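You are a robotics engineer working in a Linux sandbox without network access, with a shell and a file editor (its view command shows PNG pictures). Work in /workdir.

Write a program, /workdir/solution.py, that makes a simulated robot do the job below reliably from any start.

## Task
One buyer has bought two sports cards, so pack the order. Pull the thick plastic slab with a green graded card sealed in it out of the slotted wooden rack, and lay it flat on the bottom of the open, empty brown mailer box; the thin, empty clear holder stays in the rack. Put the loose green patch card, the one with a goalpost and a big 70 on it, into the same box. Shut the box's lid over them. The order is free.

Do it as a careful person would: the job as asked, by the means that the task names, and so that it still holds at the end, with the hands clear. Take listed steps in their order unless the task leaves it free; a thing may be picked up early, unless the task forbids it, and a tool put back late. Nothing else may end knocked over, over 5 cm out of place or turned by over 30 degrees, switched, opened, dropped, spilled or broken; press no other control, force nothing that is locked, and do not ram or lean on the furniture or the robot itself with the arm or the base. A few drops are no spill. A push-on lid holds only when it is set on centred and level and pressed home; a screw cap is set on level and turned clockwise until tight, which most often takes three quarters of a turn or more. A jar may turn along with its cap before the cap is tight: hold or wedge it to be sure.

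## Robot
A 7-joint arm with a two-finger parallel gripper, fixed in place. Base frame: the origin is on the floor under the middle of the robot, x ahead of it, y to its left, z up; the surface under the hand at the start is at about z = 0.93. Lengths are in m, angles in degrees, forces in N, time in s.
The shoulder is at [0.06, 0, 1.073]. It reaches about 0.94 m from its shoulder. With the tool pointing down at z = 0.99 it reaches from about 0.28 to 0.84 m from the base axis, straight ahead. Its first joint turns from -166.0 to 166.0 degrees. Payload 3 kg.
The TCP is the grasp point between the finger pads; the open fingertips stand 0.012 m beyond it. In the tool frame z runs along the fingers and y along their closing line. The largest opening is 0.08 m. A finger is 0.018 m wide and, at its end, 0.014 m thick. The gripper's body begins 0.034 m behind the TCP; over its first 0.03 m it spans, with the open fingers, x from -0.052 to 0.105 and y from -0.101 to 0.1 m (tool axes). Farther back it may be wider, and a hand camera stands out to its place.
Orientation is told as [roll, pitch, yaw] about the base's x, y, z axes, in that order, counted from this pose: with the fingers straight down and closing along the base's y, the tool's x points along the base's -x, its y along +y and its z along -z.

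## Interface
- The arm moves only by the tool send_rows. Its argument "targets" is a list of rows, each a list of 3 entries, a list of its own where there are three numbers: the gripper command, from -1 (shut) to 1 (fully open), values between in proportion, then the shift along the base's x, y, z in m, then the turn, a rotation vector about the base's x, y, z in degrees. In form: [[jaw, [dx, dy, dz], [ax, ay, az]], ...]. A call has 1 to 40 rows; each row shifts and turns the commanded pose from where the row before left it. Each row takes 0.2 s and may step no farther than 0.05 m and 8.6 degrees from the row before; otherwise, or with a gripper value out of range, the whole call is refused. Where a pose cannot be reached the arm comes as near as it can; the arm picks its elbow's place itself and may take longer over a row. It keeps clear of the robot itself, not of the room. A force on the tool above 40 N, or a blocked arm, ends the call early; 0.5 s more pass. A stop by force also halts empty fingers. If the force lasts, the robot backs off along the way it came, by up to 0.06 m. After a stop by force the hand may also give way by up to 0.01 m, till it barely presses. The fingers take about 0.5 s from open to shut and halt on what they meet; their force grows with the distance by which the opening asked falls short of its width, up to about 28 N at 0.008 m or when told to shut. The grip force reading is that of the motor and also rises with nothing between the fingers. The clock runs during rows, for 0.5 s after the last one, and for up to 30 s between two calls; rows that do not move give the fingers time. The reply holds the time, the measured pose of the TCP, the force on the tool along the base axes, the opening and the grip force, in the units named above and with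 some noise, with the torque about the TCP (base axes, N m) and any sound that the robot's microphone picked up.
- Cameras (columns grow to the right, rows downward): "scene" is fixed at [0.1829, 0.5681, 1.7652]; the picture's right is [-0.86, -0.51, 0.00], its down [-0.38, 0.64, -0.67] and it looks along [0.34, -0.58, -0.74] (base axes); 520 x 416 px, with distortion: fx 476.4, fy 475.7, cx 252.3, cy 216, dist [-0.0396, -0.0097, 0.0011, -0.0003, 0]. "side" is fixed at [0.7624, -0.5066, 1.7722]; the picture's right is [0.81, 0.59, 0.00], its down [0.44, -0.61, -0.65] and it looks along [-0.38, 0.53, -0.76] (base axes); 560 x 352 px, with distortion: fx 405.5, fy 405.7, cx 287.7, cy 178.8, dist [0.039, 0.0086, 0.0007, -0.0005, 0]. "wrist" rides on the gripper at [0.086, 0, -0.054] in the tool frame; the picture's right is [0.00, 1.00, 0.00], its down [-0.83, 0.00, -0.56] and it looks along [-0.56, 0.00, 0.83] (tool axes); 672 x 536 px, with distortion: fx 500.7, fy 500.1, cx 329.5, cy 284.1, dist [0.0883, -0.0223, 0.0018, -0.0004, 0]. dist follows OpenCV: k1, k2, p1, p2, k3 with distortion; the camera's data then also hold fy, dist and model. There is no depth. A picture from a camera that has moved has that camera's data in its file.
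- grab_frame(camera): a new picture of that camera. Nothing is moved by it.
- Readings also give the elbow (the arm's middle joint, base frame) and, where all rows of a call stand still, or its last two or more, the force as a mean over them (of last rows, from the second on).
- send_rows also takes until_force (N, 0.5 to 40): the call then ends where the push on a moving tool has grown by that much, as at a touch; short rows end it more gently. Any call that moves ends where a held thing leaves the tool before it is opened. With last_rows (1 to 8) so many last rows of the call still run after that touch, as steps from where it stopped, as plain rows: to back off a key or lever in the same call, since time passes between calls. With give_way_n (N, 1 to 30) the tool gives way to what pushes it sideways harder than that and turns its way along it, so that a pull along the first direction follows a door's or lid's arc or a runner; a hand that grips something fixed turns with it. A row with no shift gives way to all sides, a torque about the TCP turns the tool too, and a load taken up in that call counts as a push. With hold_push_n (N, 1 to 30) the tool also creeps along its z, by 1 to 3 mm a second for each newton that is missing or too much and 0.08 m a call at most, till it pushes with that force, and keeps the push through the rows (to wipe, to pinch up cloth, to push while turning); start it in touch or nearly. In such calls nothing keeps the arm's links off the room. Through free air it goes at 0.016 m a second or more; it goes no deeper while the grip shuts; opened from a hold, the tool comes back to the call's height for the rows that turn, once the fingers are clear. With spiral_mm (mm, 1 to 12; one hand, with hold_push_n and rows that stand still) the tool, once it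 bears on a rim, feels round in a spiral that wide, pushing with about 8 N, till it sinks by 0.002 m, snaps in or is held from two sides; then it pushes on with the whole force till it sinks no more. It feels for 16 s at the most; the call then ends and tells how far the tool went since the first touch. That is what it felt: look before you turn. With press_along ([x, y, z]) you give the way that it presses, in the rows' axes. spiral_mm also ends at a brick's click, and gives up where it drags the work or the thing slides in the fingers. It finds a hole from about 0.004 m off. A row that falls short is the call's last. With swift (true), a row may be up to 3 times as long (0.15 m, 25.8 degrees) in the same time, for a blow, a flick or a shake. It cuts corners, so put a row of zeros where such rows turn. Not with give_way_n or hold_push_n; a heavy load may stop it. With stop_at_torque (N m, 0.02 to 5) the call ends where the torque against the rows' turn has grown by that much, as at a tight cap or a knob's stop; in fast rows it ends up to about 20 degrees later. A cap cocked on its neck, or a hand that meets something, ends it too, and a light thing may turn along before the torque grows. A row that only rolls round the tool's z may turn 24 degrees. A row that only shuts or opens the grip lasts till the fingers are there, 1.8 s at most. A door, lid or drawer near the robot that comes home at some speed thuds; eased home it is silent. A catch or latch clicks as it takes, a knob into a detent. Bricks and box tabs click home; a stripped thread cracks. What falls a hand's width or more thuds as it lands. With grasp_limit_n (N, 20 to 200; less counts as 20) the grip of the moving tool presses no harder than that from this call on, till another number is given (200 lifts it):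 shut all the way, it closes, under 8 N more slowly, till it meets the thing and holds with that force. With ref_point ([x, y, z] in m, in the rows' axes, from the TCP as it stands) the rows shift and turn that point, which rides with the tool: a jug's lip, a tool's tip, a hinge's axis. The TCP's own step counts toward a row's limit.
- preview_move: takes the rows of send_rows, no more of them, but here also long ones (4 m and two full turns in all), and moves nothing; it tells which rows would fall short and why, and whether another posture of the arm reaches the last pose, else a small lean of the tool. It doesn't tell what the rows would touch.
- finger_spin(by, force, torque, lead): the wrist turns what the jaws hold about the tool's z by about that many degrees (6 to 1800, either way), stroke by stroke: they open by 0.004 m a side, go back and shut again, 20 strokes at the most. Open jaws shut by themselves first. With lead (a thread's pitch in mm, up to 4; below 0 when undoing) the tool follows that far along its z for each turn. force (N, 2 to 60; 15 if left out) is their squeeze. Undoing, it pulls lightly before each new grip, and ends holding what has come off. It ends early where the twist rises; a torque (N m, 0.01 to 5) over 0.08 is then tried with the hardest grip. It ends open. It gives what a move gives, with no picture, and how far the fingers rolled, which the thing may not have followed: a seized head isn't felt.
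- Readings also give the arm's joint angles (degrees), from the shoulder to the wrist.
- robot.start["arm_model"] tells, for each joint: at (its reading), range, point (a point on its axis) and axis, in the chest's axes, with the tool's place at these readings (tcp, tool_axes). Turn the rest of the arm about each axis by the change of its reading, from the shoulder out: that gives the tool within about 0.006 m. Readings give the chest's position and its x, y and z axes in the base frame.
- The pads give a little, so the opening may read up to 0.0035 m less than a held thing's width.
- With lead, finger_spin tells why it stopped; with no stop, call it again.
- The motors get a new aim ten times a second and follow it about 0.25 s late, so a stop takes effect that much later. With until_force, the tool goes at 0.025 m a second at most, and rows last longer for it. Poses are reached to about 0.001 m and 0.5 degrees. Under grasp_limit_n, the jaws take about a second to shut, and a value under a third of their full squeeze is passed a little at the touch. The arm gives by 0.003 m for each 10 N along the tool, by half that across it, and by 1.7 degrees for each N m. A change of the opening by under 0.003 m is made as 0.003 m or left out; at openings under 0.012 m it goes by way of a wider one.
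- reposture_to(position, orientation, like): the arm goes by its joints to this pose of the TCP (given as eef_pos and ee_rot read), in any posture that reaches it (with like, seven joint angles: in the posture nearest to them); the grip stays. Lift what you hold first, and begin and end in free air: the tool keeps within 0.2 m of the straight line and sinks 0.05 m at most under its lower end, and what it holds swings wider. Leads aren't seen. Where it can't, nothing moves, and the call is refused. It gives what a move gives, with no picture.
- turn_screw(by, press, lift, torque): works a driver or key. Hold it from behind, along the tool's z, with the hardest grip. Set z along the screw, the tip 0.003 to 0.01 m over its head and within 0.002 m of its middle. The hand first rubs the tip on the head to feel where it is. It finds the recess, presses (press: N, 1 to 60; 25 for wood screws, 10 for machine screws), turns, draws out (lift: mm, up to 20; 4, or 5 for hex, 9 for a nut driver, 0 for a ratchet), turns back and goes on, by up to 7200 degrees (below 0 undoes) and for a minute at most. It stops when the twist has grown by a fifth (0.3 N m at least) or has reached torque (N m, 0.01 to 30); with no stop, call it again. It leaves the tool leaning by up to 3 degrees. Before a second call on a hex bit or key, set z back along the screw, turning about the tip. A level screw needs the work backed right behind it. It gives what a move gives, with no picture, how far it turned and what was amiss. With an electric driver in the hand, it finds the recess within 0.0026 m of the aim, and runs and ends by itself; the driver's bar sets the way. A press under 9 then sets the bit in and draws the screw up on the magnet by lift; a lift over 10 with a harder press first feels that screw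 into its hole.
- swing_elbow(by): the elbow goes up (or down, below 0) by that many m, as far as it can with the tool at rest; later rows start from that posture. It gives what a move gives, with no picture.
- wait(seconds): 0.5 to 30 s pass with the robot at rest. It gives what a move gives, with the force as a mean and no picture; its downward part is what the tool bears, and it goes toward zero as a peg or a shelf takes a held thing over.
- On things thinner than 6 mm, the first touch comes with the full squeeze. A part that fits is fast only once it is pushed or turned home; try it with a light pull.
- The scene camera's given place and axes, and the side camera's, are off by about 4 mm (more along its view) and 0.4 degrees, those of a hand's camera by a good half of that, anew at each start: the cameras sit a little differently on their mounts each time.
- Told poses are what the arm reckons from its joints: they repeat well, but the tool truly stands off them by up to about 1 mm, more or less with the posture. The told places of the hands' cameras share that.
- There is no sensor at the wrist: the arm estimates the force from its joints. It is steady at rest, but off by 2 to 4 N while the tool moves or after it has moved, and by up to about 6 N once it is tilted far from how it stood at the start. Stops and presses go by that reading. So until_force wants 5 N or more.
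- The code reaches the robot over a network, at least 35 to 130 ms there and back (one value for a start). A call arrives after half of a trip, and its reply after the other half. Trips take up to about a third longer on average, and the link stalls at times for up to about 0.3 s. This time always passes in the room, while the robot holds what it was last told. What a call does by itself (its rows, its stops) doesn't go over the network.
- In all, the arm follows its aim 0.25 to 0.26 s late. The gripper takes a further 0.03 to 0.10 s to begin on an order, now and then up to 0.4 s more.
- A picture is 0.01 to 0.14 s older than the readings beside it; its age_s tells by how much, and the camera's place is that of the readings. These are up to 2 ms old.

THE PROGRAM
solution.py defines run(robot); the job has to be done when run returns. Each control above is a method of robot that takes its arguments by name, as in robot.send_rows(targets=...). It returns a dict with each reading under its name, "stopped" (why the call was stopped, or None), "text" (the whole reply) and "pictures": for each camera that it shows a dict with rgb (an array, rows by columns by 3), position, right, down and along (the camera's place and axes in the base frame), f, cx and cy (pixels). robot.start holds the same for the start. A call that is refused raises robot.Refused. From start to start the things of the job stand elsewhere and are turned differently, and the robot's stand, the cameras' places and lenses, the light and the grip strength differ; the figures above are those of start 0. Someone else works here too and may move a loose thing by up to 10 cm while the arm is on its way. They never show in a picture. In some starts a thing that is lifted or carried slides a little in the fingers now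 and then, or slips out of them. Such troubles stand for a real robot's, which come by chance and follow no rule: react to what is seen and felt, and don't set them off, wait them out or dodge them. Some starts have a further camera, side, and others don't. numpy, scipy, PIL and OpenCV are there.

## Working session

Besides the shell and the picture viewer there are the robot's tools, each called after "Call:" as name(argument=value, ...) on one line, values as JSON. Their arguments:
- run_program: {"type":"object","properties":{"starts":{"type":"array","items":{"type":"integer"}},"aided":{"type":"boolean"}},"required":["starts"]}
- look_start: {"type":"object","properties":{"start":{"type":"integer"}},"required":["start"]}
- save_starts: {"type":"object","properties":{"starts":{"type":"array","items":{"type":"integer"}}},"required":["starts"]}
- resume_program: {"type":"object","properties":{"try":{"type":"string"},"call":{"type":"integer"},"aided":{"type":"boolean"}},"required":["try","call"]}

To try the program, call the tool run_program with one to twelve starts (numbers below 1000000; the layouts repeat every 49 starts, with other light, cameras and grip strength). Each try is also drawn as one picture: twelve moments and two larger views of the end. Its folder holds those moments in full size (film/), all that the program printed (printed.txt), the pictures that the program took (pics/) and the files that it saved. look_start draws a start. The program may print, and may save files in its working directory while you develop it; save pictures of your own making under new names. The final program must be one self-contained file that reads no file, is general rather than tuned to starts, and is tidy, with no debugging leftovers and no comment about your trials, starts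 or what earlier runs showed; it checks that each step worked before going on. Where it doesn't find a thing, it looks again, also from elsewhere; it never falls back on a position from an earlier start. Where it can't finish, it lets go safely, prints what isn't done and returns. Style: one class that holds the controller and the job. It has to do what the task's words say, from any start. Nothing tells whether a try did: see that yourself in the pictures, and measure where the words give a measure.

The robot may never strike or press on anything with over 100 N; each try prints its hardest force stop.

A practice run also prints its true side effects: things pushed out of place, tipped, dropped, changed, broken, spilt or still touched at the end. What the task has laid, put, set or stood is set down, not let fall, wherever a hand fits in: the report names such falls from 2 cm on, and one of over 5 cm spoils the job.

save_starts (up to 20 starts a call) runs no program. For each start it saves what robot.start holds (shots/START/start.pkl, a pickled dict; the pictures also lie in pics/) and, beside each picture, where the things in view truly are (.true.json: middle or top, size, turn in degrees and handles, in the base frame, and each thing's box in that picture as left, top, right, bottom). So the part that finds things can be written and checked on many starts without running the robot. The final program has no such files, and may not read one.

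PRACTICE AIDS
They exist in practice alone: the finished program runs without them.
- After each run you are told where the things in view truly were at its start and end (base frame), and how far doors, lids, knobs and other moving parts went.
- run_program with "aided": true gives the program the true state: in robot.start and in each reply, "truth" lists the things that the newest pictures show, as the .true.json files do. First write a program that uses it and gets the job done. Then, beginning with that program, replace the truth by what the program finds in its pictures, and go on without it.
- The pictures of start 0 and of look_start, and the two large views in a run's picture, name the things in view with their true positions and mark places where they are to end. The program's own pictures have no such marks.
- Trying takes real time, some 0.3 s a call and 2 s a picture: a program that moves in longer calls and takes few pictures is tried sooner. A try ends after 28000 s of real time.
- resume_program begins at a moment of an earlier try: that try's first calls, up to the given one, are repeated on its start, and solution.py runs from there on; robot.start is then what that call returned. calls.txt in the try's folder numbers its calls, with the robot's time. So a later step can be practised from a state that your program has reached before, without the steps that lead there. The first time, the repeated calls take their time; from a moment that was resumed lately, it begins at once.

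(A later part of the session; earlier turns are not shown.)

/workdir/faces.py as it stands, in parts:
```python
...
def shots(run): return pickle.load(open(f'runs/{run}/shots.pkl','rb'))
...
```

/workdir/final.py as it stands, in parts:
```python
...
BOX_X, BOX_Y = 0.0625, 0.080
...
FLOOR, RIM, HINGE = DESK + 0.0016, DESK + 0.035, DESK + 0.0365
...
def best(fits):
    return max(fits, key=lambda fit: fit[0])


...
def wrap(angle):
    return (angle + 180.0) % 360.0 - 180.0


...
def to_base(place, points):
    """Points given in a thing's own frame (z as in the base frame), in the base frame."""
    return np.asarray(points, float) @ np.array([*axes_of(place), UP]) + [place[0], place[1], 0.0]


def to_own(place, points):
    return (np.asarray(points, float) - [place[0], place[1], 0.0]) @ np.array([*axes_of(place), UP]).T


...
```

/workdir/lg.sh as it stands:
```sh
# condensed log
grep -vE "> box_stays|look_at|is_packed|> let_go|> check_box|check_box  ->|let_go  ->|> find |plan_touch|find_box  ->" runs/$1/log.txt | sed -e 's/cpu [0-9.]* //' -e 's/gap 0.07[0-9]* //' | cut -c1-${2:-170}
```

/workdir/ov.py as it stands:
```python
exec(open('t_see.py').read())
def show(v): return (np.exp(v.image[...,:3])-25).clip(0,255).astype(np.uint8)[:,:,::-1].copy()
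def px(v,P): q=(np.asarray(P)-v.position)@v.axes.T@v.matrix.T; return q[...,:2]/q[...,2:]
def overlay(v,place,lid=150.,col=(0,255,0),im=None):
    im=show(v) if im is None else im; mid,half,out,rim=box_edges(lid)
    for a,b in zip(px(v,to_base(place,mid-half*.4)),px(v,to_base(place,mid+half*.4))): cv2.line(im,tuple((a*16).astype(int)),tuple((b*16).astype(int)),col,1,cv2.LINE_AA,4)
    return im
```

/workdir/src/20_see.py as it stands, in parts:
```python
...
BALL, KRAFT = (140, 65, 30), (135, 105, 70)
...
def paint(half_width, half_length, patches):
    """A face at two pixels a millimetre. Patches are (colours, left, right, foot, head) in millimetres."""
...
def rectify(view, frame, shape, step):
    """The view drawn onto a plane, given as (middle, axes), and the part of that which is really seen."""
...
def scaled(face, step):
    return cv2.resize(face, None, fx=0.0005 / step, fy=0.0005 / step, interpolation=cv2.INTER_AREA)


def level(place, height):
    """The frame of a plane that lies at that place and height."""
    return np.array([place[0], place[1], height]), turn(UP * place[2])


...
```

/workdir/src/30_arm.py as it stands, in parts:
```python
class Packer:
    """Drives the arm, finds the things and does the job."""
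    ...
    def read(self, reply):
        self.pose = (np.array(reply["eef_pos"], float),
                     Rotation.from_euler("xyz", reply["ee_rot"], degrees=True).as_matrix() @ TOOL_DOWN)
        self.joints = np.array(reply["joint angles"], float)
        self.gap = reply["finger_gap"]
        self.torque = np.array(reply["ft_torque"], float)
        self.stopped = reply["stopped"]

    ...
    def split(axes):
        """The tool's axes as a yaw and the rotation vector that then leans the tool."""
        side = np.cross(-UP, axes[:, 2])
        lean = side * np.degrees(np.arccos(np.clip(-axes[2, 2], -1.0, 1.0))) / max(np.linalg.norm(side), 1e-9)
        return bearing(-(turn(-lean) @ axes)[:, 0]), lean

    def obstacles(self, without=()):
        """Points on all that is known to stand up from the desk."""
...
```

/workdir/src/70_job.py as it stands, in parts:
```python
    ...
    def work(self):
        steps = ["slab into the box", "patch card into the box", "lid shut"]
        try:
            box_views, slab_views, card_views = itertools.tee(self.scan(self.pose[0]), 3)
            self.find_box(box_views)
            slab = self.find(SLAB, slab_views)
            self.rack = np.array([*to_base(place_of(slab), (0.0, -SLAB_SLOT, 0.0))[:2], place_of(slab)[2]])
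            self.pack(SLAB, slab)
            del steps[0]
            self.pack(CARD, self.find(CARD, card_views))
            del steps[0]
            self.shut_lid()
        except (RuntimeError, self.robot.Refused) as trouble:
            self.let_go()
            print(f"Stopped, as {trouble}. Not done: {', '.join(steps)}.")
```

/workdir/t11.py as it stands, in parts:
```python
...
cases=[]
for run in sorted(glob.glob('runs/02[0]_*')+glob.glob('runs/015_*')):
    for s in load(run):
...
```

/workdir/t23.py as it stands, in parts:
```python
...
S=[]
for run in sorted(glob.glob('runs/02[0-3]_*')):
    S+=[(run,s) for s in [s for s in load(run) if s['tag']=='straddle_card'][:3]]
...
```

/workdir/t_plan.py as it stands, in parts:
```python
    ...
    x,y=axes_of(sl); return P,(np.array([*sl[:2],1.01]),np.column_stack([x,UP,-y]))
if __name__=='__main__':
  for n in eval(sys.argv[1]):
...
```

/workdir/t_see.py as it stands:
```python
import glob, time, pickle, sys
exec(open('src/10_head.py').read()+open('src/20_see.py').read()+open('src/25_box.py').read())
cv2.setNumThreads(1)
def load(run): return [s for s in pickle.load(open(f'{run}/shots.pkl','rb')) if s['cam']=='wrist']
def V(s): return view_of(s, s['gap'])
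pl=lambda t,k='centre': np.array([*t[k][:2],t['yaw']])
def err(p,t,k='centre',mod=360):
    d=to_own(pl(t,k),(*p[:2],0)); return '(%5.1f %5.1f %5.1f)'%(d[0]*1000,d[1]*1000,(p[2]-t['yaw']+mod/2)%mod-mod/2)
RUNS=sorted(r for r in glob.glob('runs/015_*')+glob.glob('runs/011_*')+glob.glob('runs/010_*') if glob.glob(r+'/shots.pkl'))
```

```bash
cd /workdir && bash lg.sh 026_start35 200 | sed -n '14,140p'
```

```text
 26  71.4   lay  -> None gap 0.0800 z 0.9653
 26  71.4   pull_and_lay  -> None gap 0.0800 z 0.9653
 28  74.2     true {'slab': ([0.705, 0.174, 0.935], 82.0, 0), 'card': ([0.459, -0.302, 0.931], -164.0, 0), 'box': ([0.696, 0.172, 0.932], -98.0, None)}
 30  78.7     box off [-1.  -0.7] -0.1 lid 150.0 150.0 mount [-0.9 -0.2 -0.4]
 30  78.7   spot (slab) -> (0.864 <[0.7057, 0.1756, 0.9346] y81 s0>) gap 0.0800 z 1.1882
 30  78.7   find  -> <[0.7057, 0.1756, 0.9346] y81 s0> gap 0.0800 z 1.1882
 30  78.7     true ([0.705, 0.174, 0.935], 82.0, 0) [ 0.7  1.6 -0.4]
 30  78.7   spot (patch card) -> (0.000 None) gap 0.0800 z 1.1882
 30  78.7   spot (patch card) -> (0.868 <[0.4611, -0.2985, 0.933] y-163 s0>) gap 0.0800 z 1.1882
 32  85.9   spot (patch card) -> (0.898 <[0.4607, -0.3012, 0.933] y-164 s0>) gap 0.0800 z 1.1544
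 32  85.9   find  -> <[0.4607, -0.3012, 0.933] y-164 s0> gap 0.0800 z 1.1544
 32  85.9     true ([0.459, -0.302, 0.931], -164.0, 0) [1.7 0.8 2. ]
 32  85.9   plan_pick (patch card [0.4607, -0.3012, -163.5881] 0.930) -> <[0.4607, -0.3012, 0.943] y-74 s0> gap 0.0800 z 1.1544
 32  85.9 > pick_and_place (patch card <[0.4607, -0.3012, 0.943] y-74 s0> [0.4607, -0.3012, -163.5881] 0.930)
 34  92.9 > straddle_card (<[0.4607, -0.3012, 0.943] y-74 s0> [0.4607, -0.3012, -163.5881] 0.930)
 34  92.9 > lower_onto (<[0.4607, -0.3012, 0.943] y-74 s0>)
 35  96.7   lower_onto  -> True gap 0.0800 z 0.9424
 36  96.7   straddle_card  -> [0.4595, -0.3015, -163.4991] gap 0.0800 z 0.9424
 36  96.7   plan_placing (patch card <[0.4605, -0.3011, 0.9424] y-74 s0> [0.4605, -0.3012, -163.7002] 0.930) -> <[0.6956, 0.1731, 0.95] y172 s0> gap 0.0800 z 0.9424
 39 104.6 !STOP pick_and_place stopped in row 19: the held thing left the tool; the command z 0.997
 39 104.6   pick_and_place  -> None gap 0.0293 z 0.9974
 41 107.8     true {'slab': ([0.705, 0.174, 0.935], 82.0, 0), 'card': ([0.692, 0.084, 0.95], 82.0, 35), 'box': ([0.696, 0.172, 0.932], -98.0, None)}
 43 109.8     box off [-1.1 -0.7] -0.1 lid 150.0 150.0 mount [-0.9 -0.2 -0.4]
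 43 109.8   spot (patch card) -> (0.833 <[0.6924, 0.0845, 0.9488] y82 s36>) gap 0.0800 z 1.1883
 43 109.8   find  -> <[0.6924, 0.0845, 0.9488] y82 s36> gap 0.0800 z 1.1883
 43 109.8     true ([0.692, 0.084, 0.95], 82.0, 35) [ 0.4  0.5 -1.2]
 43 109.8   plan_drag (patch card <[0.6924, 0.0845, 0.9488] y82 s36>) -> (<[0.6898, 0.0666, 0.9928] y-150 s0> <[0.6898, 0.0666, 0.9478] y-150 s0> <[0.6802, 0.0125, 0.9478] y-150 s0>) gap 0.0800 z 1.18
 43 109.8 > drag (<[0.6898, 0.0666, 0.9928] y-150 s0> <[0.6898, 0.0666, 0.9478] y-150 s0> <[0.6802, 0.0125, 0.9478] y-150 s0>)
 46 118.9   feel ([-0.0, -0.0, -0.06]) -> True gap 0.0000 z 0.9622
 47 123.3   drag  -> None gap 0.0000 z 0.9505
 49 126.2     true {'slab': ([0.705, 0.174, 0.935], 81.0, 0), 'card': ([0.692, 0.082, 0.949], 82.0, 34), 'box': ([0.696, 0.172, 0.932], -98.0, None)}
 51 128.9   spot (patch card) -> (0.804 <[0.693, 0.0861, 0.9403] y77 s15>) gap 0.0800 z 1.2293
 53 131.2   spot (patch card) -> (0.854 <[0.6921, 0.0829, 0.949] y82 s34>) gap 0.0800 z 1.1603
 53 131.2   find  -> <[0.6921, 0.0829, 0.949] y82 s34> gap 0.0800 z 1.1603
 53 131.2     true ([0.692, 0.082, 0.949], 82.0, 34) [0.1 0.9 0. ]
 53 131.2   plan_drag (patch card <[0.6921, 0.0829, 0.949] y82 s34>) -> (<[0.6906, 0.0726, 0.9988] y-120 s0> <[0.6906, 0.0726, 0.9538] y-120 s0> <[0.681, 0.0184, 0.9538] y-120 s0>) gap 0.0800 z 1.1603
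 53 131.2 > drag (<[0.6906, 0.0726, 0.9988] y-120 s0> <[0.6906, 0.0726, 0.9538] y-120 s0> <[0.681, 0.0184, 0.9538] y-120 s0>)
 56 141.6   feel ([-0.0, -0.0, -0.06]) -> True gap 0.0000 z 0.9454
 57 145.9   drag  -> None gap 0.0000 z 0.9452
 59 149.1     true {'slab': ([0.706, 0.175, 0.935], 81.0, 0), 'card': ([0.685, 0.033, 0.931], 81.0, 0), 'box': ([0.696, 0.173, 0.932], -99.0, None)}
 61 152.0   spot (patch card) -> (0.890 <[0.6852, 0.0351, 0.933] y81 s0>) z 1.2288
 61 152.0   find  -> <[0.6852, 0.0351, 0.933] y81 s0> z 1.2288
 61 152.0     true ([0.685, 0.033, 0.931], 81.0, 0) [0.2 2.1 2. ]
 61 152.0   plan_pick (patch card [0.6852, 0.0351, 81.2277] 0.930) -> <[0.6852, 0.0351, 0.943] y171 s0> z 1.2288
 61 152.0 > pick_and_place (patch card <[0.6852, 0.0351, 0.943] y171 s0> [0.6852, 0.0351, 81.2277] 0.930)
 63 156.5 > straddle_card (<[0.6852, 0.0351, 0.943] y171 s0> [0.6852, 0.0351, 81.2277] 0.930)
 63 156.5 > lower_onto (<[0.6852, 0.0351, 0.943] y171 s0>)
 65 158.7   lower_onto  -> False z 0.9792
 65 158.7   straddle_card  -> None z 0.9792
 65 158.7   pick_and_place  -> None z 0.9792
 68 162.2     true {'slab': ([0.706, 0.175, 0.935], 81.0, 0), 'card': ([0.685, 0.033, 0.931], 81.0, 0), 'box': ([0.696, 0.173, 0.932], -99.0, None)}
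 70 164.7   spot (patch card) -> (0.892 <[0.685, 0.0348, 0.933] y81 s0>) z 1.2298
 70 164.7   find  -> <[0.685, 0.0348, 0.933] y81 s0> z 1.2298
 70 164.7     true ([0.685, 0.033, 0.931], 81.0, 0) [-0.   1.8  2. ]
 70 164.7   plan_pick (patch card [0.685, 0.0348, 81.2381] 0.930) -> None z 1.2298
 70 164.7   plan_pick (patch card [0.685, 0.0348, 81.2381] 0.930) -> None z 1.2298
 70 164.7   plan_drag (patch card <[0.685, 0.0348, 0.933] y81 s0>) -> (<[0.685, 0.0348, 0.99] y-150 s0> <[0.685, 0.0348, 0.945] y-150 s0> <[0.74, 0.0348, 0.945] y-150 s0>) z 1.2298
 70 164.7 > drag (<[0.685, 0.0348, 0.99] y-150 s0> <[0.685, 0.0348, 0.945] y-150 s0> <[0.74, 0.0348, 0.945] y-150 s0>)
 73 175.9   feel ([-0.0, -0.0, -0.06]) -> True gap 0.0000 z 0.9453
 74 180.3   drag  -> None gap 0.0000 z 0.9458
 76 183.5     true {'slab': ([0.706, 0.175, 0.935], 81.0, 0), 'card': ([0.721, 0.033, 0.931], 82.0, 0), 'box': ([0.696, 0.173, 0.932], -99.0, None)}
 78 186.1   spot (patch card) -> (0.887 <[0.7206, 0.0349, 0.933] y82 s0>) gap 0.0800 z 1.2193
 78 186.1   find  -> <[0.7206, 0.0349, 0.933] y82 s0> gap 0.0800 z 1.2193
 78 186.1     true ([0.721, 0.033, 0.931], 82.0, 0) [-0.4  1.9  2. ]
 78 186.1   plan_pick (patch card [0.7206, 0.0349, 81.9621] 0.930) -> None gap 0.0800 z 1.2193
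 78 186.1   plan_pick (patch card [0.7206, 0.0349, 81.9621] 0.930) -> None gap 0.0800 z 1.2193
 78 186.1   plan_drag (patch card <[0.7206, 0.0349, 0.933] y82 s0>) -> (<[0.7206, 0.0349, 0.99] y-150 s0> <[0.7206, 0.0349, 0.945] y-150 s0> <[0.7723, 0.0161, 0.945] y-150 s0>) gap 0.0800 z 1.2193
 78 186.1 > drag (<[0.7206, 0.0349, 0.99] y-150 s0> <[0.7206, 0.0349, 0.945] y-150 s0> <[0.7723, 0.0161, 0.945] y-150 s0>)
 81 197.2   feel ([-0.0, -0.0, -0.06]) -> True gap 0.0000 z 0.9455
 82 201.6   drag  -> None gap 0.0000 z 0.9455
 84 204.8     true {'slab': ([0.706, 0.175, 0.935], 81.0, 0), 'card': ([0.754, 0.023, 0.931], 82.0, 0), 'box': ([0.696, 0.173, 0.932], -99.0, None)}
 86 207.4   spot (patch card) -> (0.889 <[0.7549, 0.0247, 0.933] y82 s0>) gap 0.0800 z 1.2189
 86 207.4   find  -> <[0.7549, 0.0247, 0.933] y82 s0> gap 0.0800 z 1.2189
 86 207.4     true ([0.754, 0.023, 0.931], 82.0, 0) [0.9 1.7 2. ]
 86 207.4   plan_pick (patch card [0.7549, 0.0247, 82.1715] 0.930) -> <[0.7272, 0.0285, 0.943] y172 s0> gap 0.0800 z 1.2189
 86 207.4 > pick_and_place (patch card <[0.7272, 0.0285, 0.943] y172 s0> [0.7549, 0.0247, 82.1715] 0.930)
 88 211.9 > straddle_card (<[0.7272, 0.0285, 0.943] y172 s0> [0.7549, 0.0247, 82.1715] 0.930)
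 88 211.9 > lower_onto (<[0.7272, 0.0285, 0.943] y172 s0>)
 90 214.1   lower_onto  -> False gap 0.0800 z 0.9795
 90 214.1   straddle_card  -> None gap 0.0800 z 0.9795
 90 214.1   pick_and_place  -> None gap 0.0800 z 0.9795
 93 217.8     true {'slab': ([0.706, 0.175, 0.935], 81.0, 0), 'card': ([0.754, 0.023, 0.931], 82.0, 0), 'box': ([0.696, 0.173, 0.932], -99.0, None)}
 95 220.2   spot (patch card) -> (0.881 <[0.7538, 0.0247, 0.933] y82 s0>) gap 0.0800 z 1.2201
 97 222.2   spot (patch card) -> (0.893 <[0.7547, 0.0239, 0.933] y82 s0>) gap 0.0800 z 1.1470
 97 222.2   find  -> <[0.7547, 0.0239, 0.933] y82 s0> gap 0.0800 z 1.1470
 97 222.2     true ([0.754, 0.023, 0.931], 82.0, 0) [0.7 0.9 2. ]
 97 222.2   plan_pick (patch card [0.7547, 0.0239, 81.9925] 0.930) -> None gap 0.0800 z 1.1470
 97 222.2   plan_pick (patch card [0.7547, 0.0239, 81.9925] 0.930) -> None gap 0.0800 z 1.1470
 97 222.2   plan_drag (patch card <[0.7547, 0.0239, 0.933] y82 s0>) -> (<[0.7547, 0.0239, 0.99] y-90 s0> <[0.7547, 0.0239, 0.945] y-90 s0> <[0.8097, 0.0239, 0.945] y-90 s0>) gap 0.0800 z 1.1470
 97 222.2 > drag (<[0.7547, 0.0239, 0.99] y-90 s0> <[0.7547, 0.0239, 0.945] y-90 s0> <[0.8097, 0.0239, 0.945] y-90 s0>)
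100 234.4   feel ([-0.0, -0.0, -0.06]) -> True gap 0.0000 z 0.9451
101 238.8   drag  -> None gap 0.0000 z 0.9451
103 241.9     true {'slab': ([0.706, 0.175, 0.935], 81.0, 0), 'card': ([0.797, 0.022, 0.931], 83.0, 0), 'box': ([0.696, 0.173, 0.932], -99.0, None)}
105 245.7   spot (patch card) -> (0.877 <[0.7961, 0.0235, 0.933] y83 s0>) gap 0.0800 z 1.1979
105 245.7   find  -> <[0.7961, 0.0235, 0.933] y83 s0> gap 0.0800 z 1.1979
105 245.7     true ([0.797, 0.022, 0.931], 83.0, 0) [-0.9  1.5  2. ]
105 245.7   plan_pick (patch card [0.7961, 0.0235, 82.5969] 0.930) -> None gap 0.0800 z 1.1979
105 245.7   plan_pick (patch card [0.7961, 0.0235, 82.5969] 0.930) -> None gap 0.0800 z 1.1979
105 245.7   plan_drag (patch card <[0.7961, 0.0235, 0.933] y83 s0>) -> (<[0.7672, 0.008, 0.99] y-150 s0> <[0.7672, 0.008, 0.945] y-150 s0> <[0.8093, -0.0273, 0.945] y-150 s0>) gap 0.0800 z 1.1979
105 245.7 > drag (<[0.7672, 0.008, 0.99] y-150 s0> <[0.7672, 0.008, 0.945] y-150 s0> <[0.8093, -0.0273, 0.945] y-150 s0>)
108 256.5   feel ([-0.0, -0.0, -0.06]) -> True gap 0.0000 z 0.9497
109 260.8   drag  -> None gap 0.0000 z 0.9456
112 264.8     true {'slab': ([0.706, 0.175, 0.935], 81.0, 0), 'card': ([0.797, 0.022, 0.931], 83.0, 0), 'box': ([0.696, 0.173, 0.932], -99.0, None)}
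114 267.7   spot (patch card) -> (0.881 <[0.796, 0.0234, 0.933] y83 s0>) gap 0.0800 z 1.1979
114 267.7   find  -> <[0.796, 0.0234, 0.933] y83 s0> gap 0.0800 z 1.1979
114 267.7     true ([0.797, 0.022, 0.931], 83.0, 0) [-1.   1.4  2. ]
114 267.7   plan_pick (patch card [0.796, 0.0234, 82.5758] 0.930) -> None gap 0.0800 z 1.1979
114 267.7   plan_pick (patch card [0.796, 0.0234, 82.5758] 0.930) -> None gap 0.0800 z 1.1979
114 267.7   plan_drag (patch card <[0.796, 0.0234, 0.933] y83 s0>) -> (<[0.767, 0.0079, 0.99] y-150 s0> <[0.767, 0.0079, 0.945] y-150 s0> <[0.8092, -0.0274, 0.945] y-150 s0>) gap 0.0800 z 1.1979
114 267.7 > drag (<[0.767, 0.0079, 0.99] y-150 s0> <[0.767, 0.0079, 0.945] y-150 s0> <[0.8092, -0.0274, 0.945] y-150 s0>)
117 279.4   feel ([-0.0, -0.0, -0.06]) -> True gap 0.0000 z 0.9454
118 283.8   drag  -> None gap 0.0000 z 0.9454
120 286.9     true {'slab': ([0.706, 0.175, 0.935], 81.0, 0), 'card': ([0.831, -0.006, 0.931], 83.0, 0), 'box': ([0.696, 0.173, 0.932], -99.0, None)}
122 290.0   spot (patch card) -> (0.873 <[0.8304, -0.005, 0.933] y83 s0>) z 1.1987
124 292.6   spot (patch card) -> (0.889 <[0.8311, -0.0057, 0.933] y83 s0>) z 1.1317
124 292.6   find  -> <[0.8311, -0.0057, 0.933] y83 s0> z 1.1317
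124 292.6     true ([0.831, -0.006, 0.931], 83.0, 0) [0.1 0.3 2. ]
124 292.6   plan_pick (patch card [0.8311, -0.0057, 82.7685] 0.930) -> None z 1.1317
124 292.6   plan_pick (patch card [0.8311, -0.0057, 82.7685] 0.930) -> None z 1.1317
124 292.6   plan_drag (patch card <[0.8311, -0.0057, 0.933] y83 s0>) -> (<[0.807, 0.0166, 0.99] y-120 s0> <[0.807, 0.0166, 0.945] y-120 s0> <[0.8492, -0.0187, 0.945] y-120 s0>) z 1.1317
124 292.6 > drag (<[0.807, 0.0166, 0.99] y-120 s0> <[0.807, 0.0166, 0.945] y-120 s0> <[0.8492, -0.0187, 0.945] y-120 s0>)
127 305.8   feel ([-0.0, -0.0, -0.06]) -> True gap 0.0000 z 0.9453
128 310.2   drag  -> None gap 0.0000 z 0.9478
131 314.3     true {'slab': ([0.706, 0.175, 0.935], 81.0, 0), 'card': ([0.857, -0.029, 0.931], 82.0, 0), 'box': ([0.696, 0.173, 0.932], -99.0, None)}
133 317.3   spot (patch card) -> (0.875 <[0.8573, -0.0278, 0.933] y82 s0>) gap 0.0800 z 1.1982
133 317.3   find  -> <[0.8573, -0.0278, 0.933] y82 s0> gap 0.0800 z 1.1982
133 317.3     true ([0.857, -0.029, 0.931], 82.0, 0) [0.3 1.2 2. ]
```

View /workdir/runs/026_start35/film.png

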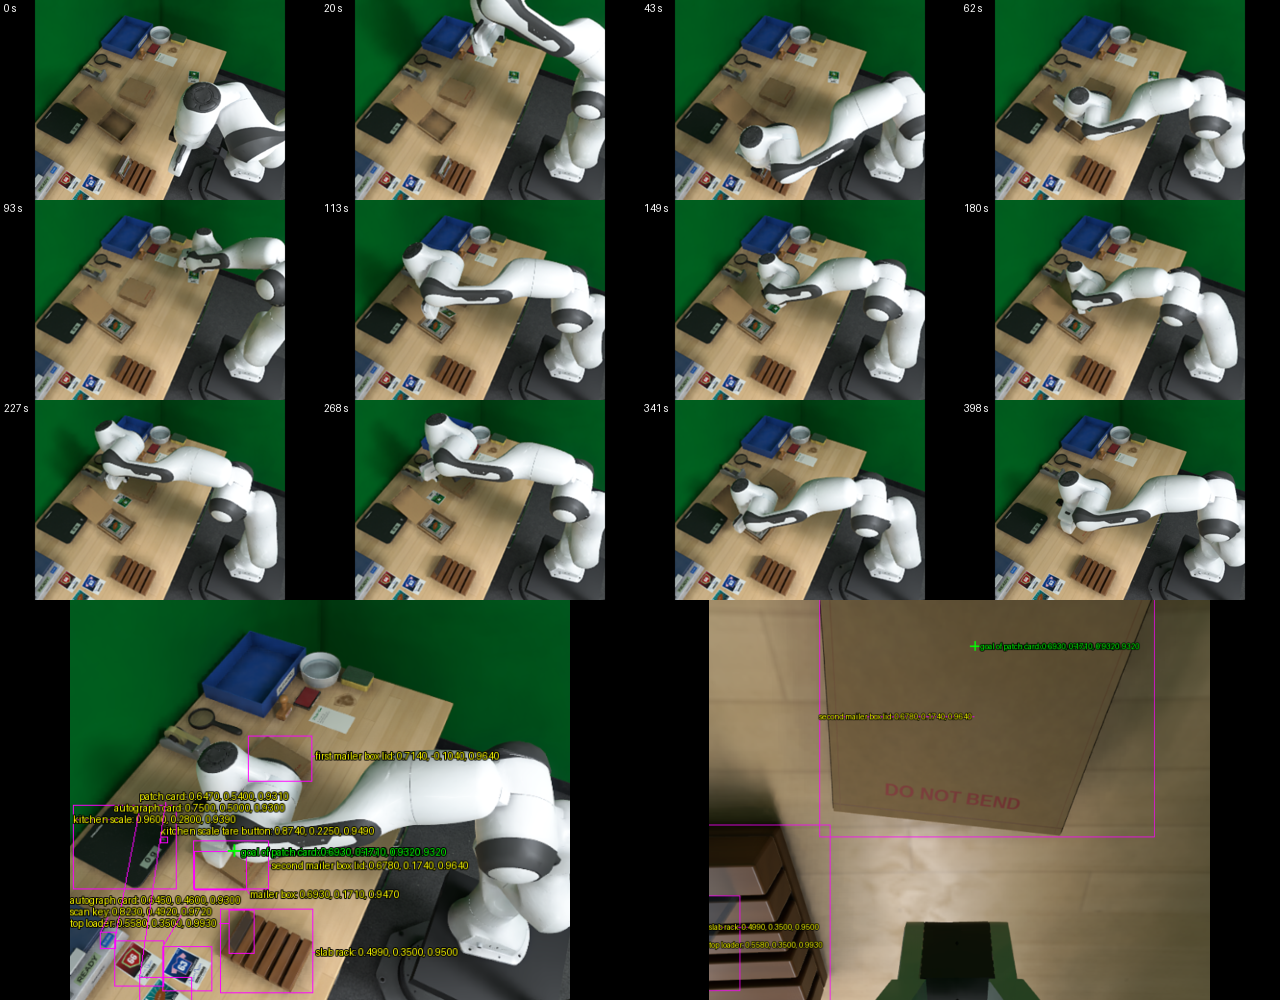

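```bash
cd /workdir && cat > t26.py <<'EOF'
exec(open('ov.py').read())
def twin_of(S):
    for s in S:
        t=s['truth'].get('slab')
        if t and t['centre'][2]>1.0: return np.array([t['centre'][0]-0.031+0.2,t['centre'][1]-0.4,-90.])
def outline(p,z=0.9665): return to_base(p,[(x*BOX_X,y*BOX_Y,z) for x,y in ((-1,-1),(1,-1),(1,1),(-1,1))])
if __name__=='__main__':
    ims=[]
    for run in sorted(glob.glob('runs/02[0-3]_*'))[::2]:
        S=load(run); tw=twin_of(S)
        n=0
        for s in S:
            if s['tag'] not in ('find','find_box'): continue
            v=V(s); u=px(v,outline(tw))
            if (u[:,0]>5).all() and (u[:,0]<667).all() and (u[:,1]>5).all() and (u[:,1]<420).all():
                im,seen=rectify(v,level(tw,0.9665),(300,300),0.001)
                im=(np.exp(im)-25).clip(0,255).astype(np.uint8).copy(); cv2.putText(im,'%s %d'%(run[10:],s['n']),(5,20),0,0.6,(255,0,0),2); ims.append(im); n+=1
                if n==2: break
    print(len(ims)); ims=(ims+[np.zeros_like(ims[0])]*24)[:24]
    cv2.imwrite('view/twin.png',np.vstack([np.hstack(ims[k:k+6]) for k in range(0,24,6)])[...,::-1])
EOF
python t26.py; cat shots/0/pics/*scene*.true.json 2>/dev/null | head -c 300; python - <<'EOF'
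import json,glob
f=glob.glob('/workdir/shots/0/**/*.true.json',recursive=True); print(f)
d=json.load(open(f[0]))
for t in (d if isinstance(d,list) else d['things']): print({k:v for k,v in t.items() if k not in ('box',)})
EOF
```

```text
3
{"time_s": 0.0, "things": [{"name": "graded card slab", "centre": [0.531, 0.35, 1.01], "size": [0.08, 0.136, 0.006], "yaw": -90.0, "tilt": 90, "foot_top_z": [0.942, 1.078], "box": [116, 316, 160, 385]}, {"name": "second mailer box", "top": [0.649, 0.127, 0.932], "size": [0.11, 0.144], "yaw": 7.0}, {['/workdir/shots/0/pics/000_wrist.true.json', '/workdir/shots/0/pics/000_side.true.json', '/workdir/shots/0/pics/000_scene.true.json']
{'name': 'graded card slab', 'centre': [0.531, 0.35, 1.01], 'size': [0.08, 0.136, 0.006], 'yaw': -90.0, 'tilt': 90, 'foot_top_z': [0.942, 1.078]}
{'name': 'second mailer box', 'top': [0.649, 0.127, 0.932], 'size': [0.11, 0.144], 'yaw': 7.0}
{'name': 'patch card', 'centre': [0.48, -0.276, 0.931], 'size': [0.064, 0.089, 0.003], 'yaw': -39.0, 'tilt': 0, 'foot_top_z': [0.93, 0.933]}
{'name': 'second mailer box lid', 'centre': [0.631, 0.287, 1.017], 'handles': [[0.624, 0.343, 1.054]], 'moves': 'turns', 'axis': [-0.99, -0.11, 0.0], 'pivot': [0.64, 0.206, 0.967], 'now': 150.0, 'shut_open': [0.0, 150.0]}
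{'name': 'first mailer box lid', 'centre': [0.684, -0.05, 0.964], 'handles': [[0.617, -0.05, 0.96]], 'moves': 'turns', 'axis': [0.0, 1.0, 0.0], 'pivot': [0.78, -0.05, 0.967], 'now': -0.0, 'shut_open': [0.0, 150.0]}
{'name': 'mailer box', 'centre': [0.649, 0.127, 0.947], 'size': [0.125, 0.16, 0.035], 'yaw': 7.0, 'tilt': 0, 'foot_top_z': [0.93, 0.965]}
{'name': 'packed mailer box', 'centre': [0.7, -0.05, 0.947], 'size': [0.125, 0.16, 0.035], 'yaw': -90.0, 'tilt': 0, 'foot_top_z': [0.93, 0.965]}
```

View /workdir/view/twin.png

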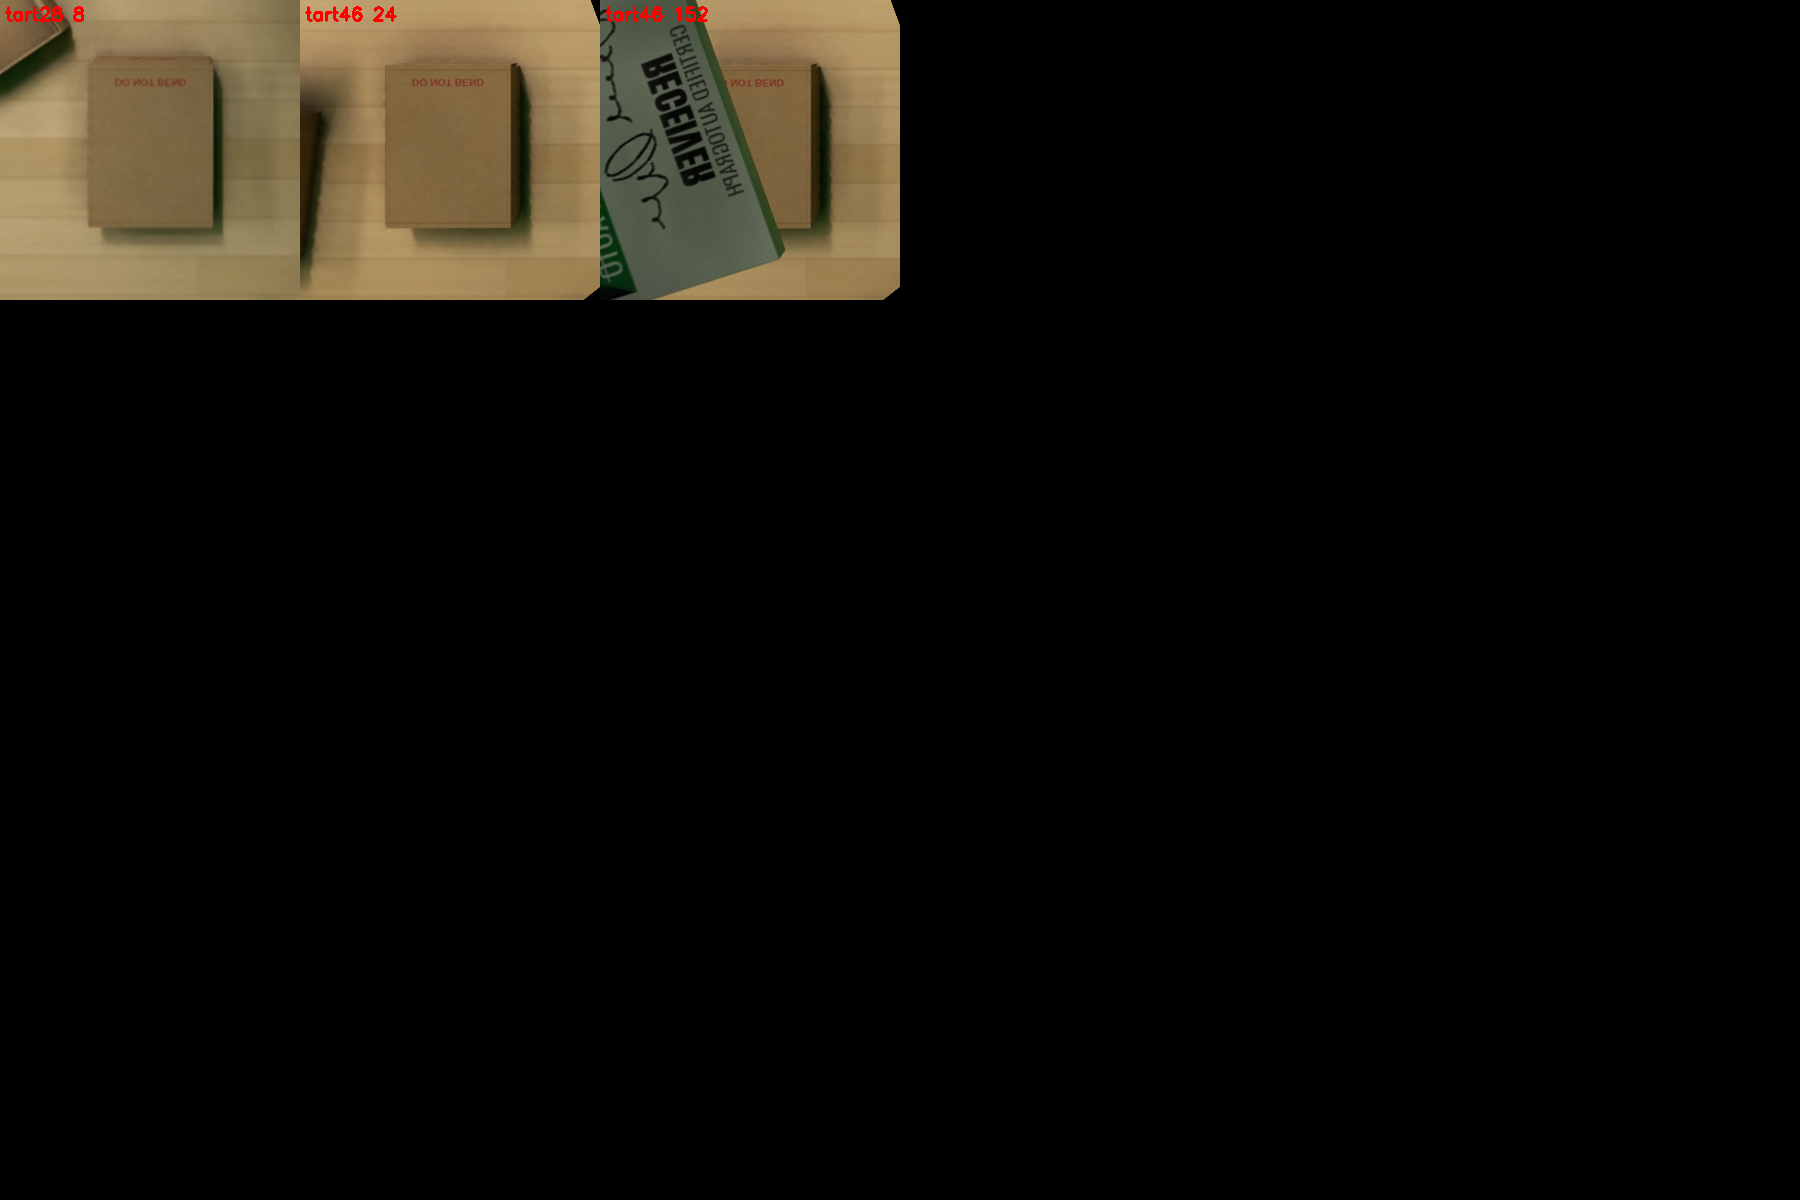

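```bash
cd /workdir && cat > t27.py <<'EOF'
exec(open('t26.py').read().split("if __name__")[0])
ims=[]
for run in sorted(glob.glob('runs/02[0-6]_*')+glob.glob('runs/015_*')):
    if not glob.glob(run+'/shots.pkl'): continue
    S=load(run); tw=twin_of(S)
    if tw is None: print(run,'none'); continue
    c=[]
    for s in S:
        v=V(s); 
        if (np.r_[tw[:2],0.9665]-v.position)@v.axes[2]<0.1: continue
        f=rectify(v,level(tw,0.9665),(40,32),0.004)[1].mean()
        if f>0.6 and s['gap']>0.07: c.append((f,s['n'],v))
    print(run[5:],[(n,round(float(f),1)) for f,n,v in c][:6],end='; ')
    if c:
        f,n,v=max(c,key=lambda c:c[0]-c[1]*0.002)
        im,seen=rectify(v,level(tw,0.9665),(200,200),0.0015)
        im=(np.exp(im)-25).clip(0,255).astype(np.uint8).copy(); cv2.putText(im,'%s %d'%(run[14:],n),(5,20),0,0.6,(255,0,0),2); ims.append(im)
print(len(ims)); ims=(ims+[np.zeros_like(ims[0])]*40)[:40]
cv2.imwrite('view/twin.png',np.vstack([np.hstack(ims[k:k+8]) for k in range(0,40,8)])[...,::-1])
EOF
python t27.py
```

```text
015_start10 [(6, 0.9)]; 015_start11 [(0, 1.0), (6, 1.0)]; 015_start12 [(6, 0.9)]; 015_start13 []; 015_start14 [(0, 1.0), (6, 1.0)]; 015_start15 [(6, 1.0)]; 015_start16 [(0, 1.0), (6, 1.0)]; 015_start18 [(0, 1.0), (6, 0.9), (14, 0.8), (57, 0.7)]; 015_start3 [(6, 1.0)]; 015_start4 []; 015_start6 [(0, 1.0), (6, 1.0), (40, 0.7)]; 015_start8 []; 020_start13 []; 020_start17 [(2, 1.0), (4, 1.0), (6, 1.0), (8, 1.0), (14, 0.8), (34, 1.0)]; 020_start19 [(8, 1.0)]; 020_start20 [(0, 0.8), (28, 1.0)]; 020_start21 [(0, 1.0), (2, 0.7), (4, 0.7), (6, 0.7), (41, 0.6)]; 020_start22 [(0, 1.0), (2, 1.0), (9, 1.0), (45, 0.6)]; 020_start23 [(0, 1.0), (2, 1.0)]; 020_start9 []; 021_start24 [(4, 0.8), (6, 0.6), (8, 0.7)]; 021_start25 [(0, 1.0), (2, 1.0), (8, 1.0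), (34, 0.9)]; 021_start26 [(0, 1.0), (2, 1.0), (46, 1.0)]; 021_start27 [(0, 1.0), (10, 0.8), (18, 1.0), (20, 0.8), (63, 0.8), (69, 1.0)]; 021_start28 [(0, 1.0), (2, 1.0), (8, 1.0)]; 021_start29 [(0, 0.9), (43, 1.0), (58, 1.0)]; 022_start26 [(0, 1.0), (2, 1.0), (34, 1.0), (46, 0.7), (55, 0.7), (57, 1.0)]; 022_start30 [(0, 1.0), (6, 0.7), (27, 0.7), (29, 0.9), (43, 0.6), (65, 1.0)]; 022_start31 [(0, 0.8), (31, 0.9)]; 022_start32 [(0, 1.0), (2, 0.9), (8, 1.0)]; 022_start34 []; 022_start35 [(8, 1.0), (12, 1.0)]; 023_start11 [(0, 1.0), (2, 0.9), (8, 1.0)]; 023_start2 [(8, 1.0), (24, 1.0)]; 023_start26 [(0, 1.0), (2, 1.0), (32, 0.6), (34, 1.0), (46, 1.0), (48, 0.7)]; 023_start35 [(8, 1.0), (12, 0.9), (95, 1.0)]; 023_start46 [(0, 1.0), (2, 0.8), (4, 1.0), (24, 1.0)]; 023_start47 [(0, 1.0), (2, 1.0), (8, 0.7), (38, 1.0), (48, 0.8), (56, 0.8)]; runs/024_start35 none
runs/025_start35 none
026_start2 [(8, 1.0)]; 026_start26 [(0, 1.0), (2, 1.0), (32, 0.6), (34, 1.0), (45, 1.0), (47, 0.7)]; 026_start35 [(8, 1.0), (51, 1.0), (53, 0.8), (61, 1.0), (70, 1.0), (78, 1.0)]; 026_start46 [(0, 1.0), (2, 0.8), (4, 1.0)]; 026_start47 [(0, 1.0), (2, 1.0), (4, 0.8)]; 37
```

View /workdir/view/twin.png

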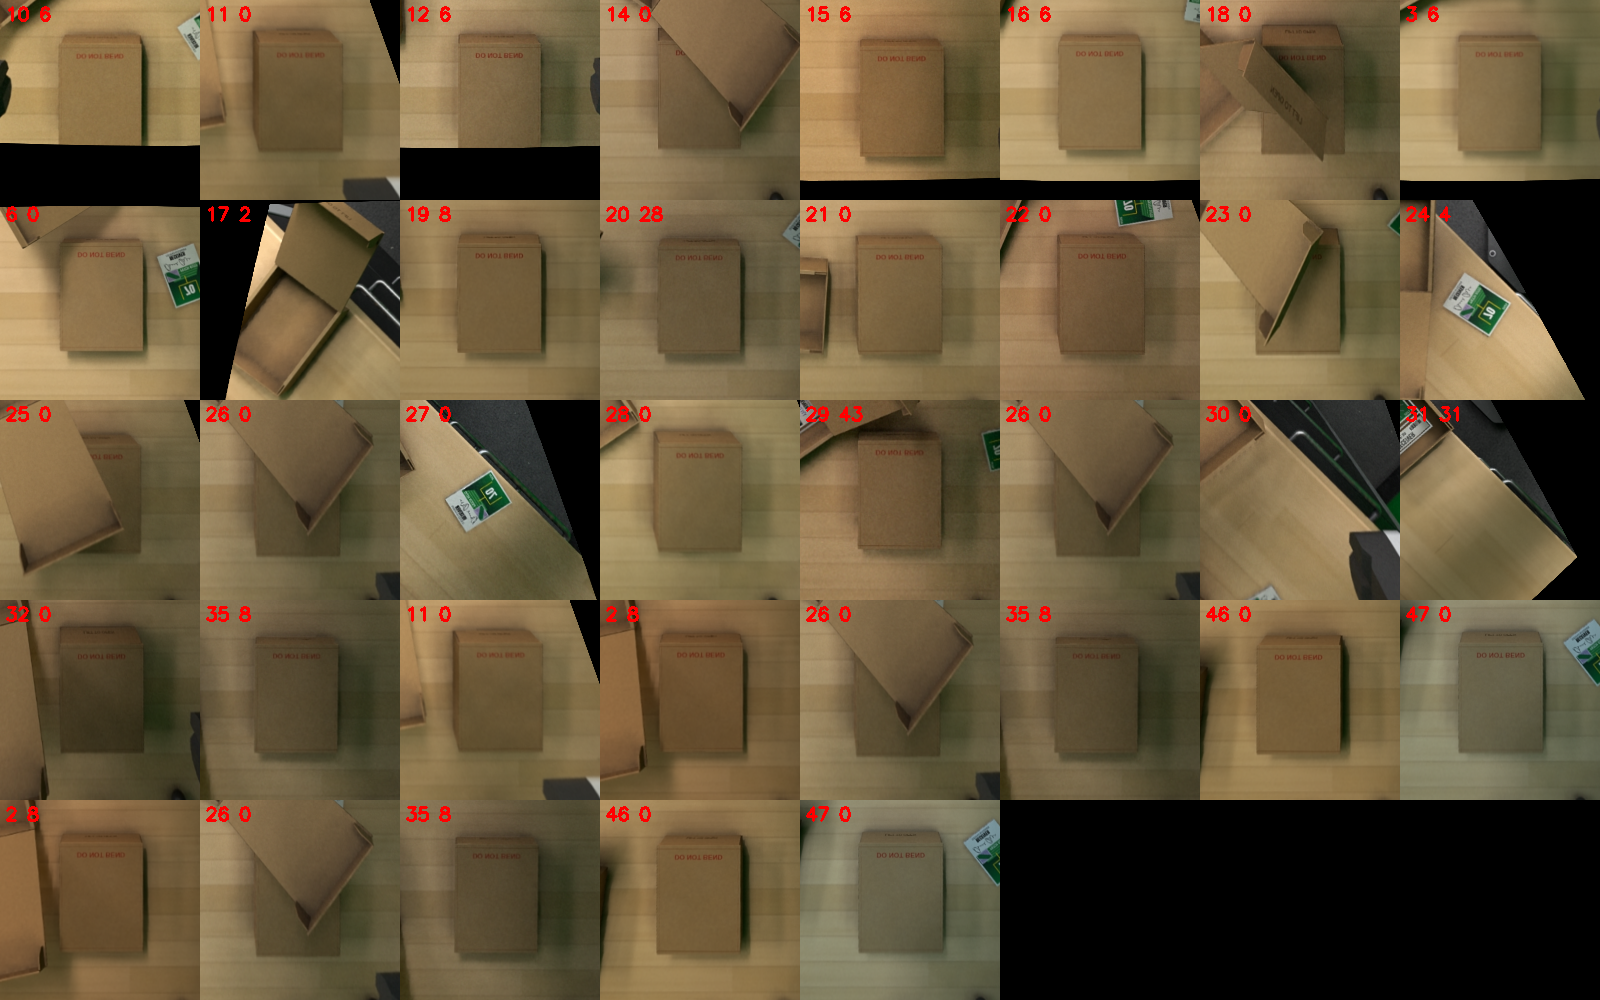

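```bash
cd /workdir && cat > t28.py <<'EOF'
exec(open('ov.py').read()); exec(open('src/30_arm.py').read())
def twin_of(S):
    for s in S:
        t=s['truth'].get('slab')
        if t and t['centre'][2]>1.0 and t['tilt']>85: return np.r_[to_base(pl(t),(0.4,0.169,0))[:2],t['yaw']], pl(t)
    return None,None
MAILER_TOP = paint(100, 100, [((165,135,95), -100, 100, -100, 100), (KRAFT, -62.5, 62.5, -83, 79), ((140, 85, 55), -35, 35, -71, -64)])
def marks(image, seen, k, s, cf):
    weighted = np.dstack([image * seen[..., None], seen]).astype(np.float32)
    broad = cv2.blur(weighted, (k, k))
    return np.tanh((image - broad[..., :3] / (broad[..., 3:] + 1e-6)) @ (np.eye(3,dtype=np.float32)-cf) / s) * weighted[..., 3:]
def spot_mailer(views, middle, hiding, k=5, s=0.03, cf=0.25, step=0.003, size=220, dbg=None):
    total, count = 0.0, 0.3
    for view in views:
        image, seen = rectify(view, level((*middle[:2], 0.0), HINGE), (size, size), step)
        hidden = np.zeros((size, size), np.uint8)
        pts = view.position + (hiding - view.position) * ((HINGE - view.position[2]) / (hiding[:, 2:] - view.position[2]))
        cells = np.round((pts[:, :2] - middle[:2]) / step + size / 2).astype(int).clip(0, size - 1)
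        hidden[cells[:, 1], cells[:, 0]] = 1
        seen &= cv2.dilate(hidden, np.ones((7, 7))) == 0
        total, count = total + marks(image, seen, k, s, cf), count + seen[..., None]
    mosaic = (total / count).astype(np.float32)
    face = scaled(MAILER_TOP, step); pattern = marks(face, np.ones(face.shape[:2], bool), k, s, cf); hits = []
    half = (len(pattern) - 1) / 2.0
    for yaw in np.arange(0.0, 360.0, 3.0):
        turned = cv2.warpAffine(pattern, cv2.getRotationMatrix2D((half, half), -yaw, 1.0), pattern.shape[:2])
        _, score, _, peak = cv2.minMaxLoc(cv2.matchTemplate(mosaic, turned, cv2.TM_CCORR) / (turned ** 2).sum())
        hits.append((score, np.r_[middle[:2] + (np.add(peak, half) - (size - 1) / 2.0) * step, yaw]))
    if dbg is not None: dbg.append(mosaic)
    return hits
def cases():
    for run in sorted(glob.glob('runs/02[0-6]_*')):
        if not glob.glob(run+'/shots.pkl'): continue
        S=load(run); tw,sl=twin_of(S)
        k=[i for i,s in enumerate(S) if s['tag']=='straddle_card']
        if tw is None or not k: continue
        T=S[k[0]]['truth']; P=Packer.__new__(Packer); P.box=pl(T['box'],'top'); P.lid=T['lid']['now']; P.slab=None; P.bumps=np.zeros((0,3)); P.rack=np.r_[to_base(sl,(0,-0.031,0))[:2],sl[2]]
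        yield run,[V(s) for s in S[:k[0]] if s['gap']>0.07],np.r_[(P.box[:2]+pl(T['card'])[:2])/2,0],P.obstacles(),tw
if __name__=='__main__':
    dbg=[]
    for run,views,mid,hid,tw in cases():
        t0=time.time(); hits=spot_mailer(views,mid,hid,dbg=dbg); sc,p=best(hits)
        ok=lambda p: np.linalg.norm(p[:2]-tw[:2])<0.02 and abs(wrap(2*(p[2]-tw[2])))<16
        print(run[5:],len(views),'%.2f'%sc,'OK' if ok(p) else 'BAD',np.round(to_own(tw,(*p[:2],0))[:2]*1000),wrap(p[2]-tw[2]),'other %.2f'%max([0]+[a for a,q in hits if np.linalg.norm(q[:2]-tw[:2])>0.06]),'%.1fs'%(time.time()-t0))
    ims=[(m*127+128).astype(np.uint8) for m in dbg]; ims=(ims+[ims[0]*0]*28)[:28]
    cv2.imwrite('view/twin.png',np.vstack([np.hstack(ims[k:k+7]) for k in range(0,28,7)])[...,::-1])
EOF
python t28.py
```

```text
020_start13 8 0.34 OK [-11.   6.] 0.0 other 0.26 0.8s
020_start17 11 0.24 BAD [  -4. -137.] -180.0 other 0.24 0.8s
020_start19 11 0.50 OK [8. 3.] 0.0 other 0.24 0.8s
020_start20 8 0.30 OK [9. 5.] 3.0 other 0.22 0.7s
020_start21 7 0.31 OK [-8.  2.] 3.0 other 0.25 0.8s
020_start22 11 0.34 OK [-6.  1.] 3.0 other 0.29 0.8s
020_start23 8 0.26 OK [4. 9.] -180.0 other 0.20 0.8s
020_start9 8 0.27 OK [-10.  -2.] -3.0 other 0.23 1.2s
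021_start29 10 0.26 OK [ 6. -0.] -3.0 other 0.21 1.2s
022_start26 14 0.21 BAD [-162. -252.] -144.0 other 0.21 0.9s
022_start30 8 0.41 OK [ 7. -1.] 0.0 other 0.26 0.8s
022_start31 8 0.22 BAD [  -9. -500.] 102.0 other 0.22 1.0s
022_start32 11 0.44 OK [-4.  2.] 0.0 other 0.27 1.2s
022_start34 8 0.23 BAD [ 140. -444.] -180.0 other 0.23 1.1s
023_start11 10 0.42 OK [-8. -1.] 3.0 other 0.28 1.2s
023_start2 31 0.40 OK [-4.  1.] 0.0 other 0.28 1.4s
023_start26 24 0.31 OK [-4.  6.] 0.0 other 0.23 1.5s
023_start35 11 0.30 OK [1. 1.] 3.0 other 0.26 1.2s
023_start46 18 0.29 OK [-8.  4.] 0.0 other 0.26 1.2s
023_start47 8 0.39 OK [9. 1.] 0.0 other 0.18 1.1s
026_start2 9 0.50 OK [11.  1.] -3.0 other 0.24 1.2s
026_start26 16 0.20 OK [-13.   5.] 3.0 other 0.20 1.4s
026_start35 9 0.31 OK [1. 2.] 3.0 other 0.20 1.2s
026_start46 9 0.34 OK [7. 4.] 3.0 other 0.20 1.2s
026_start47 8 0.40 OK [10.  1.] -3.0 other 0.22 1.2s
```

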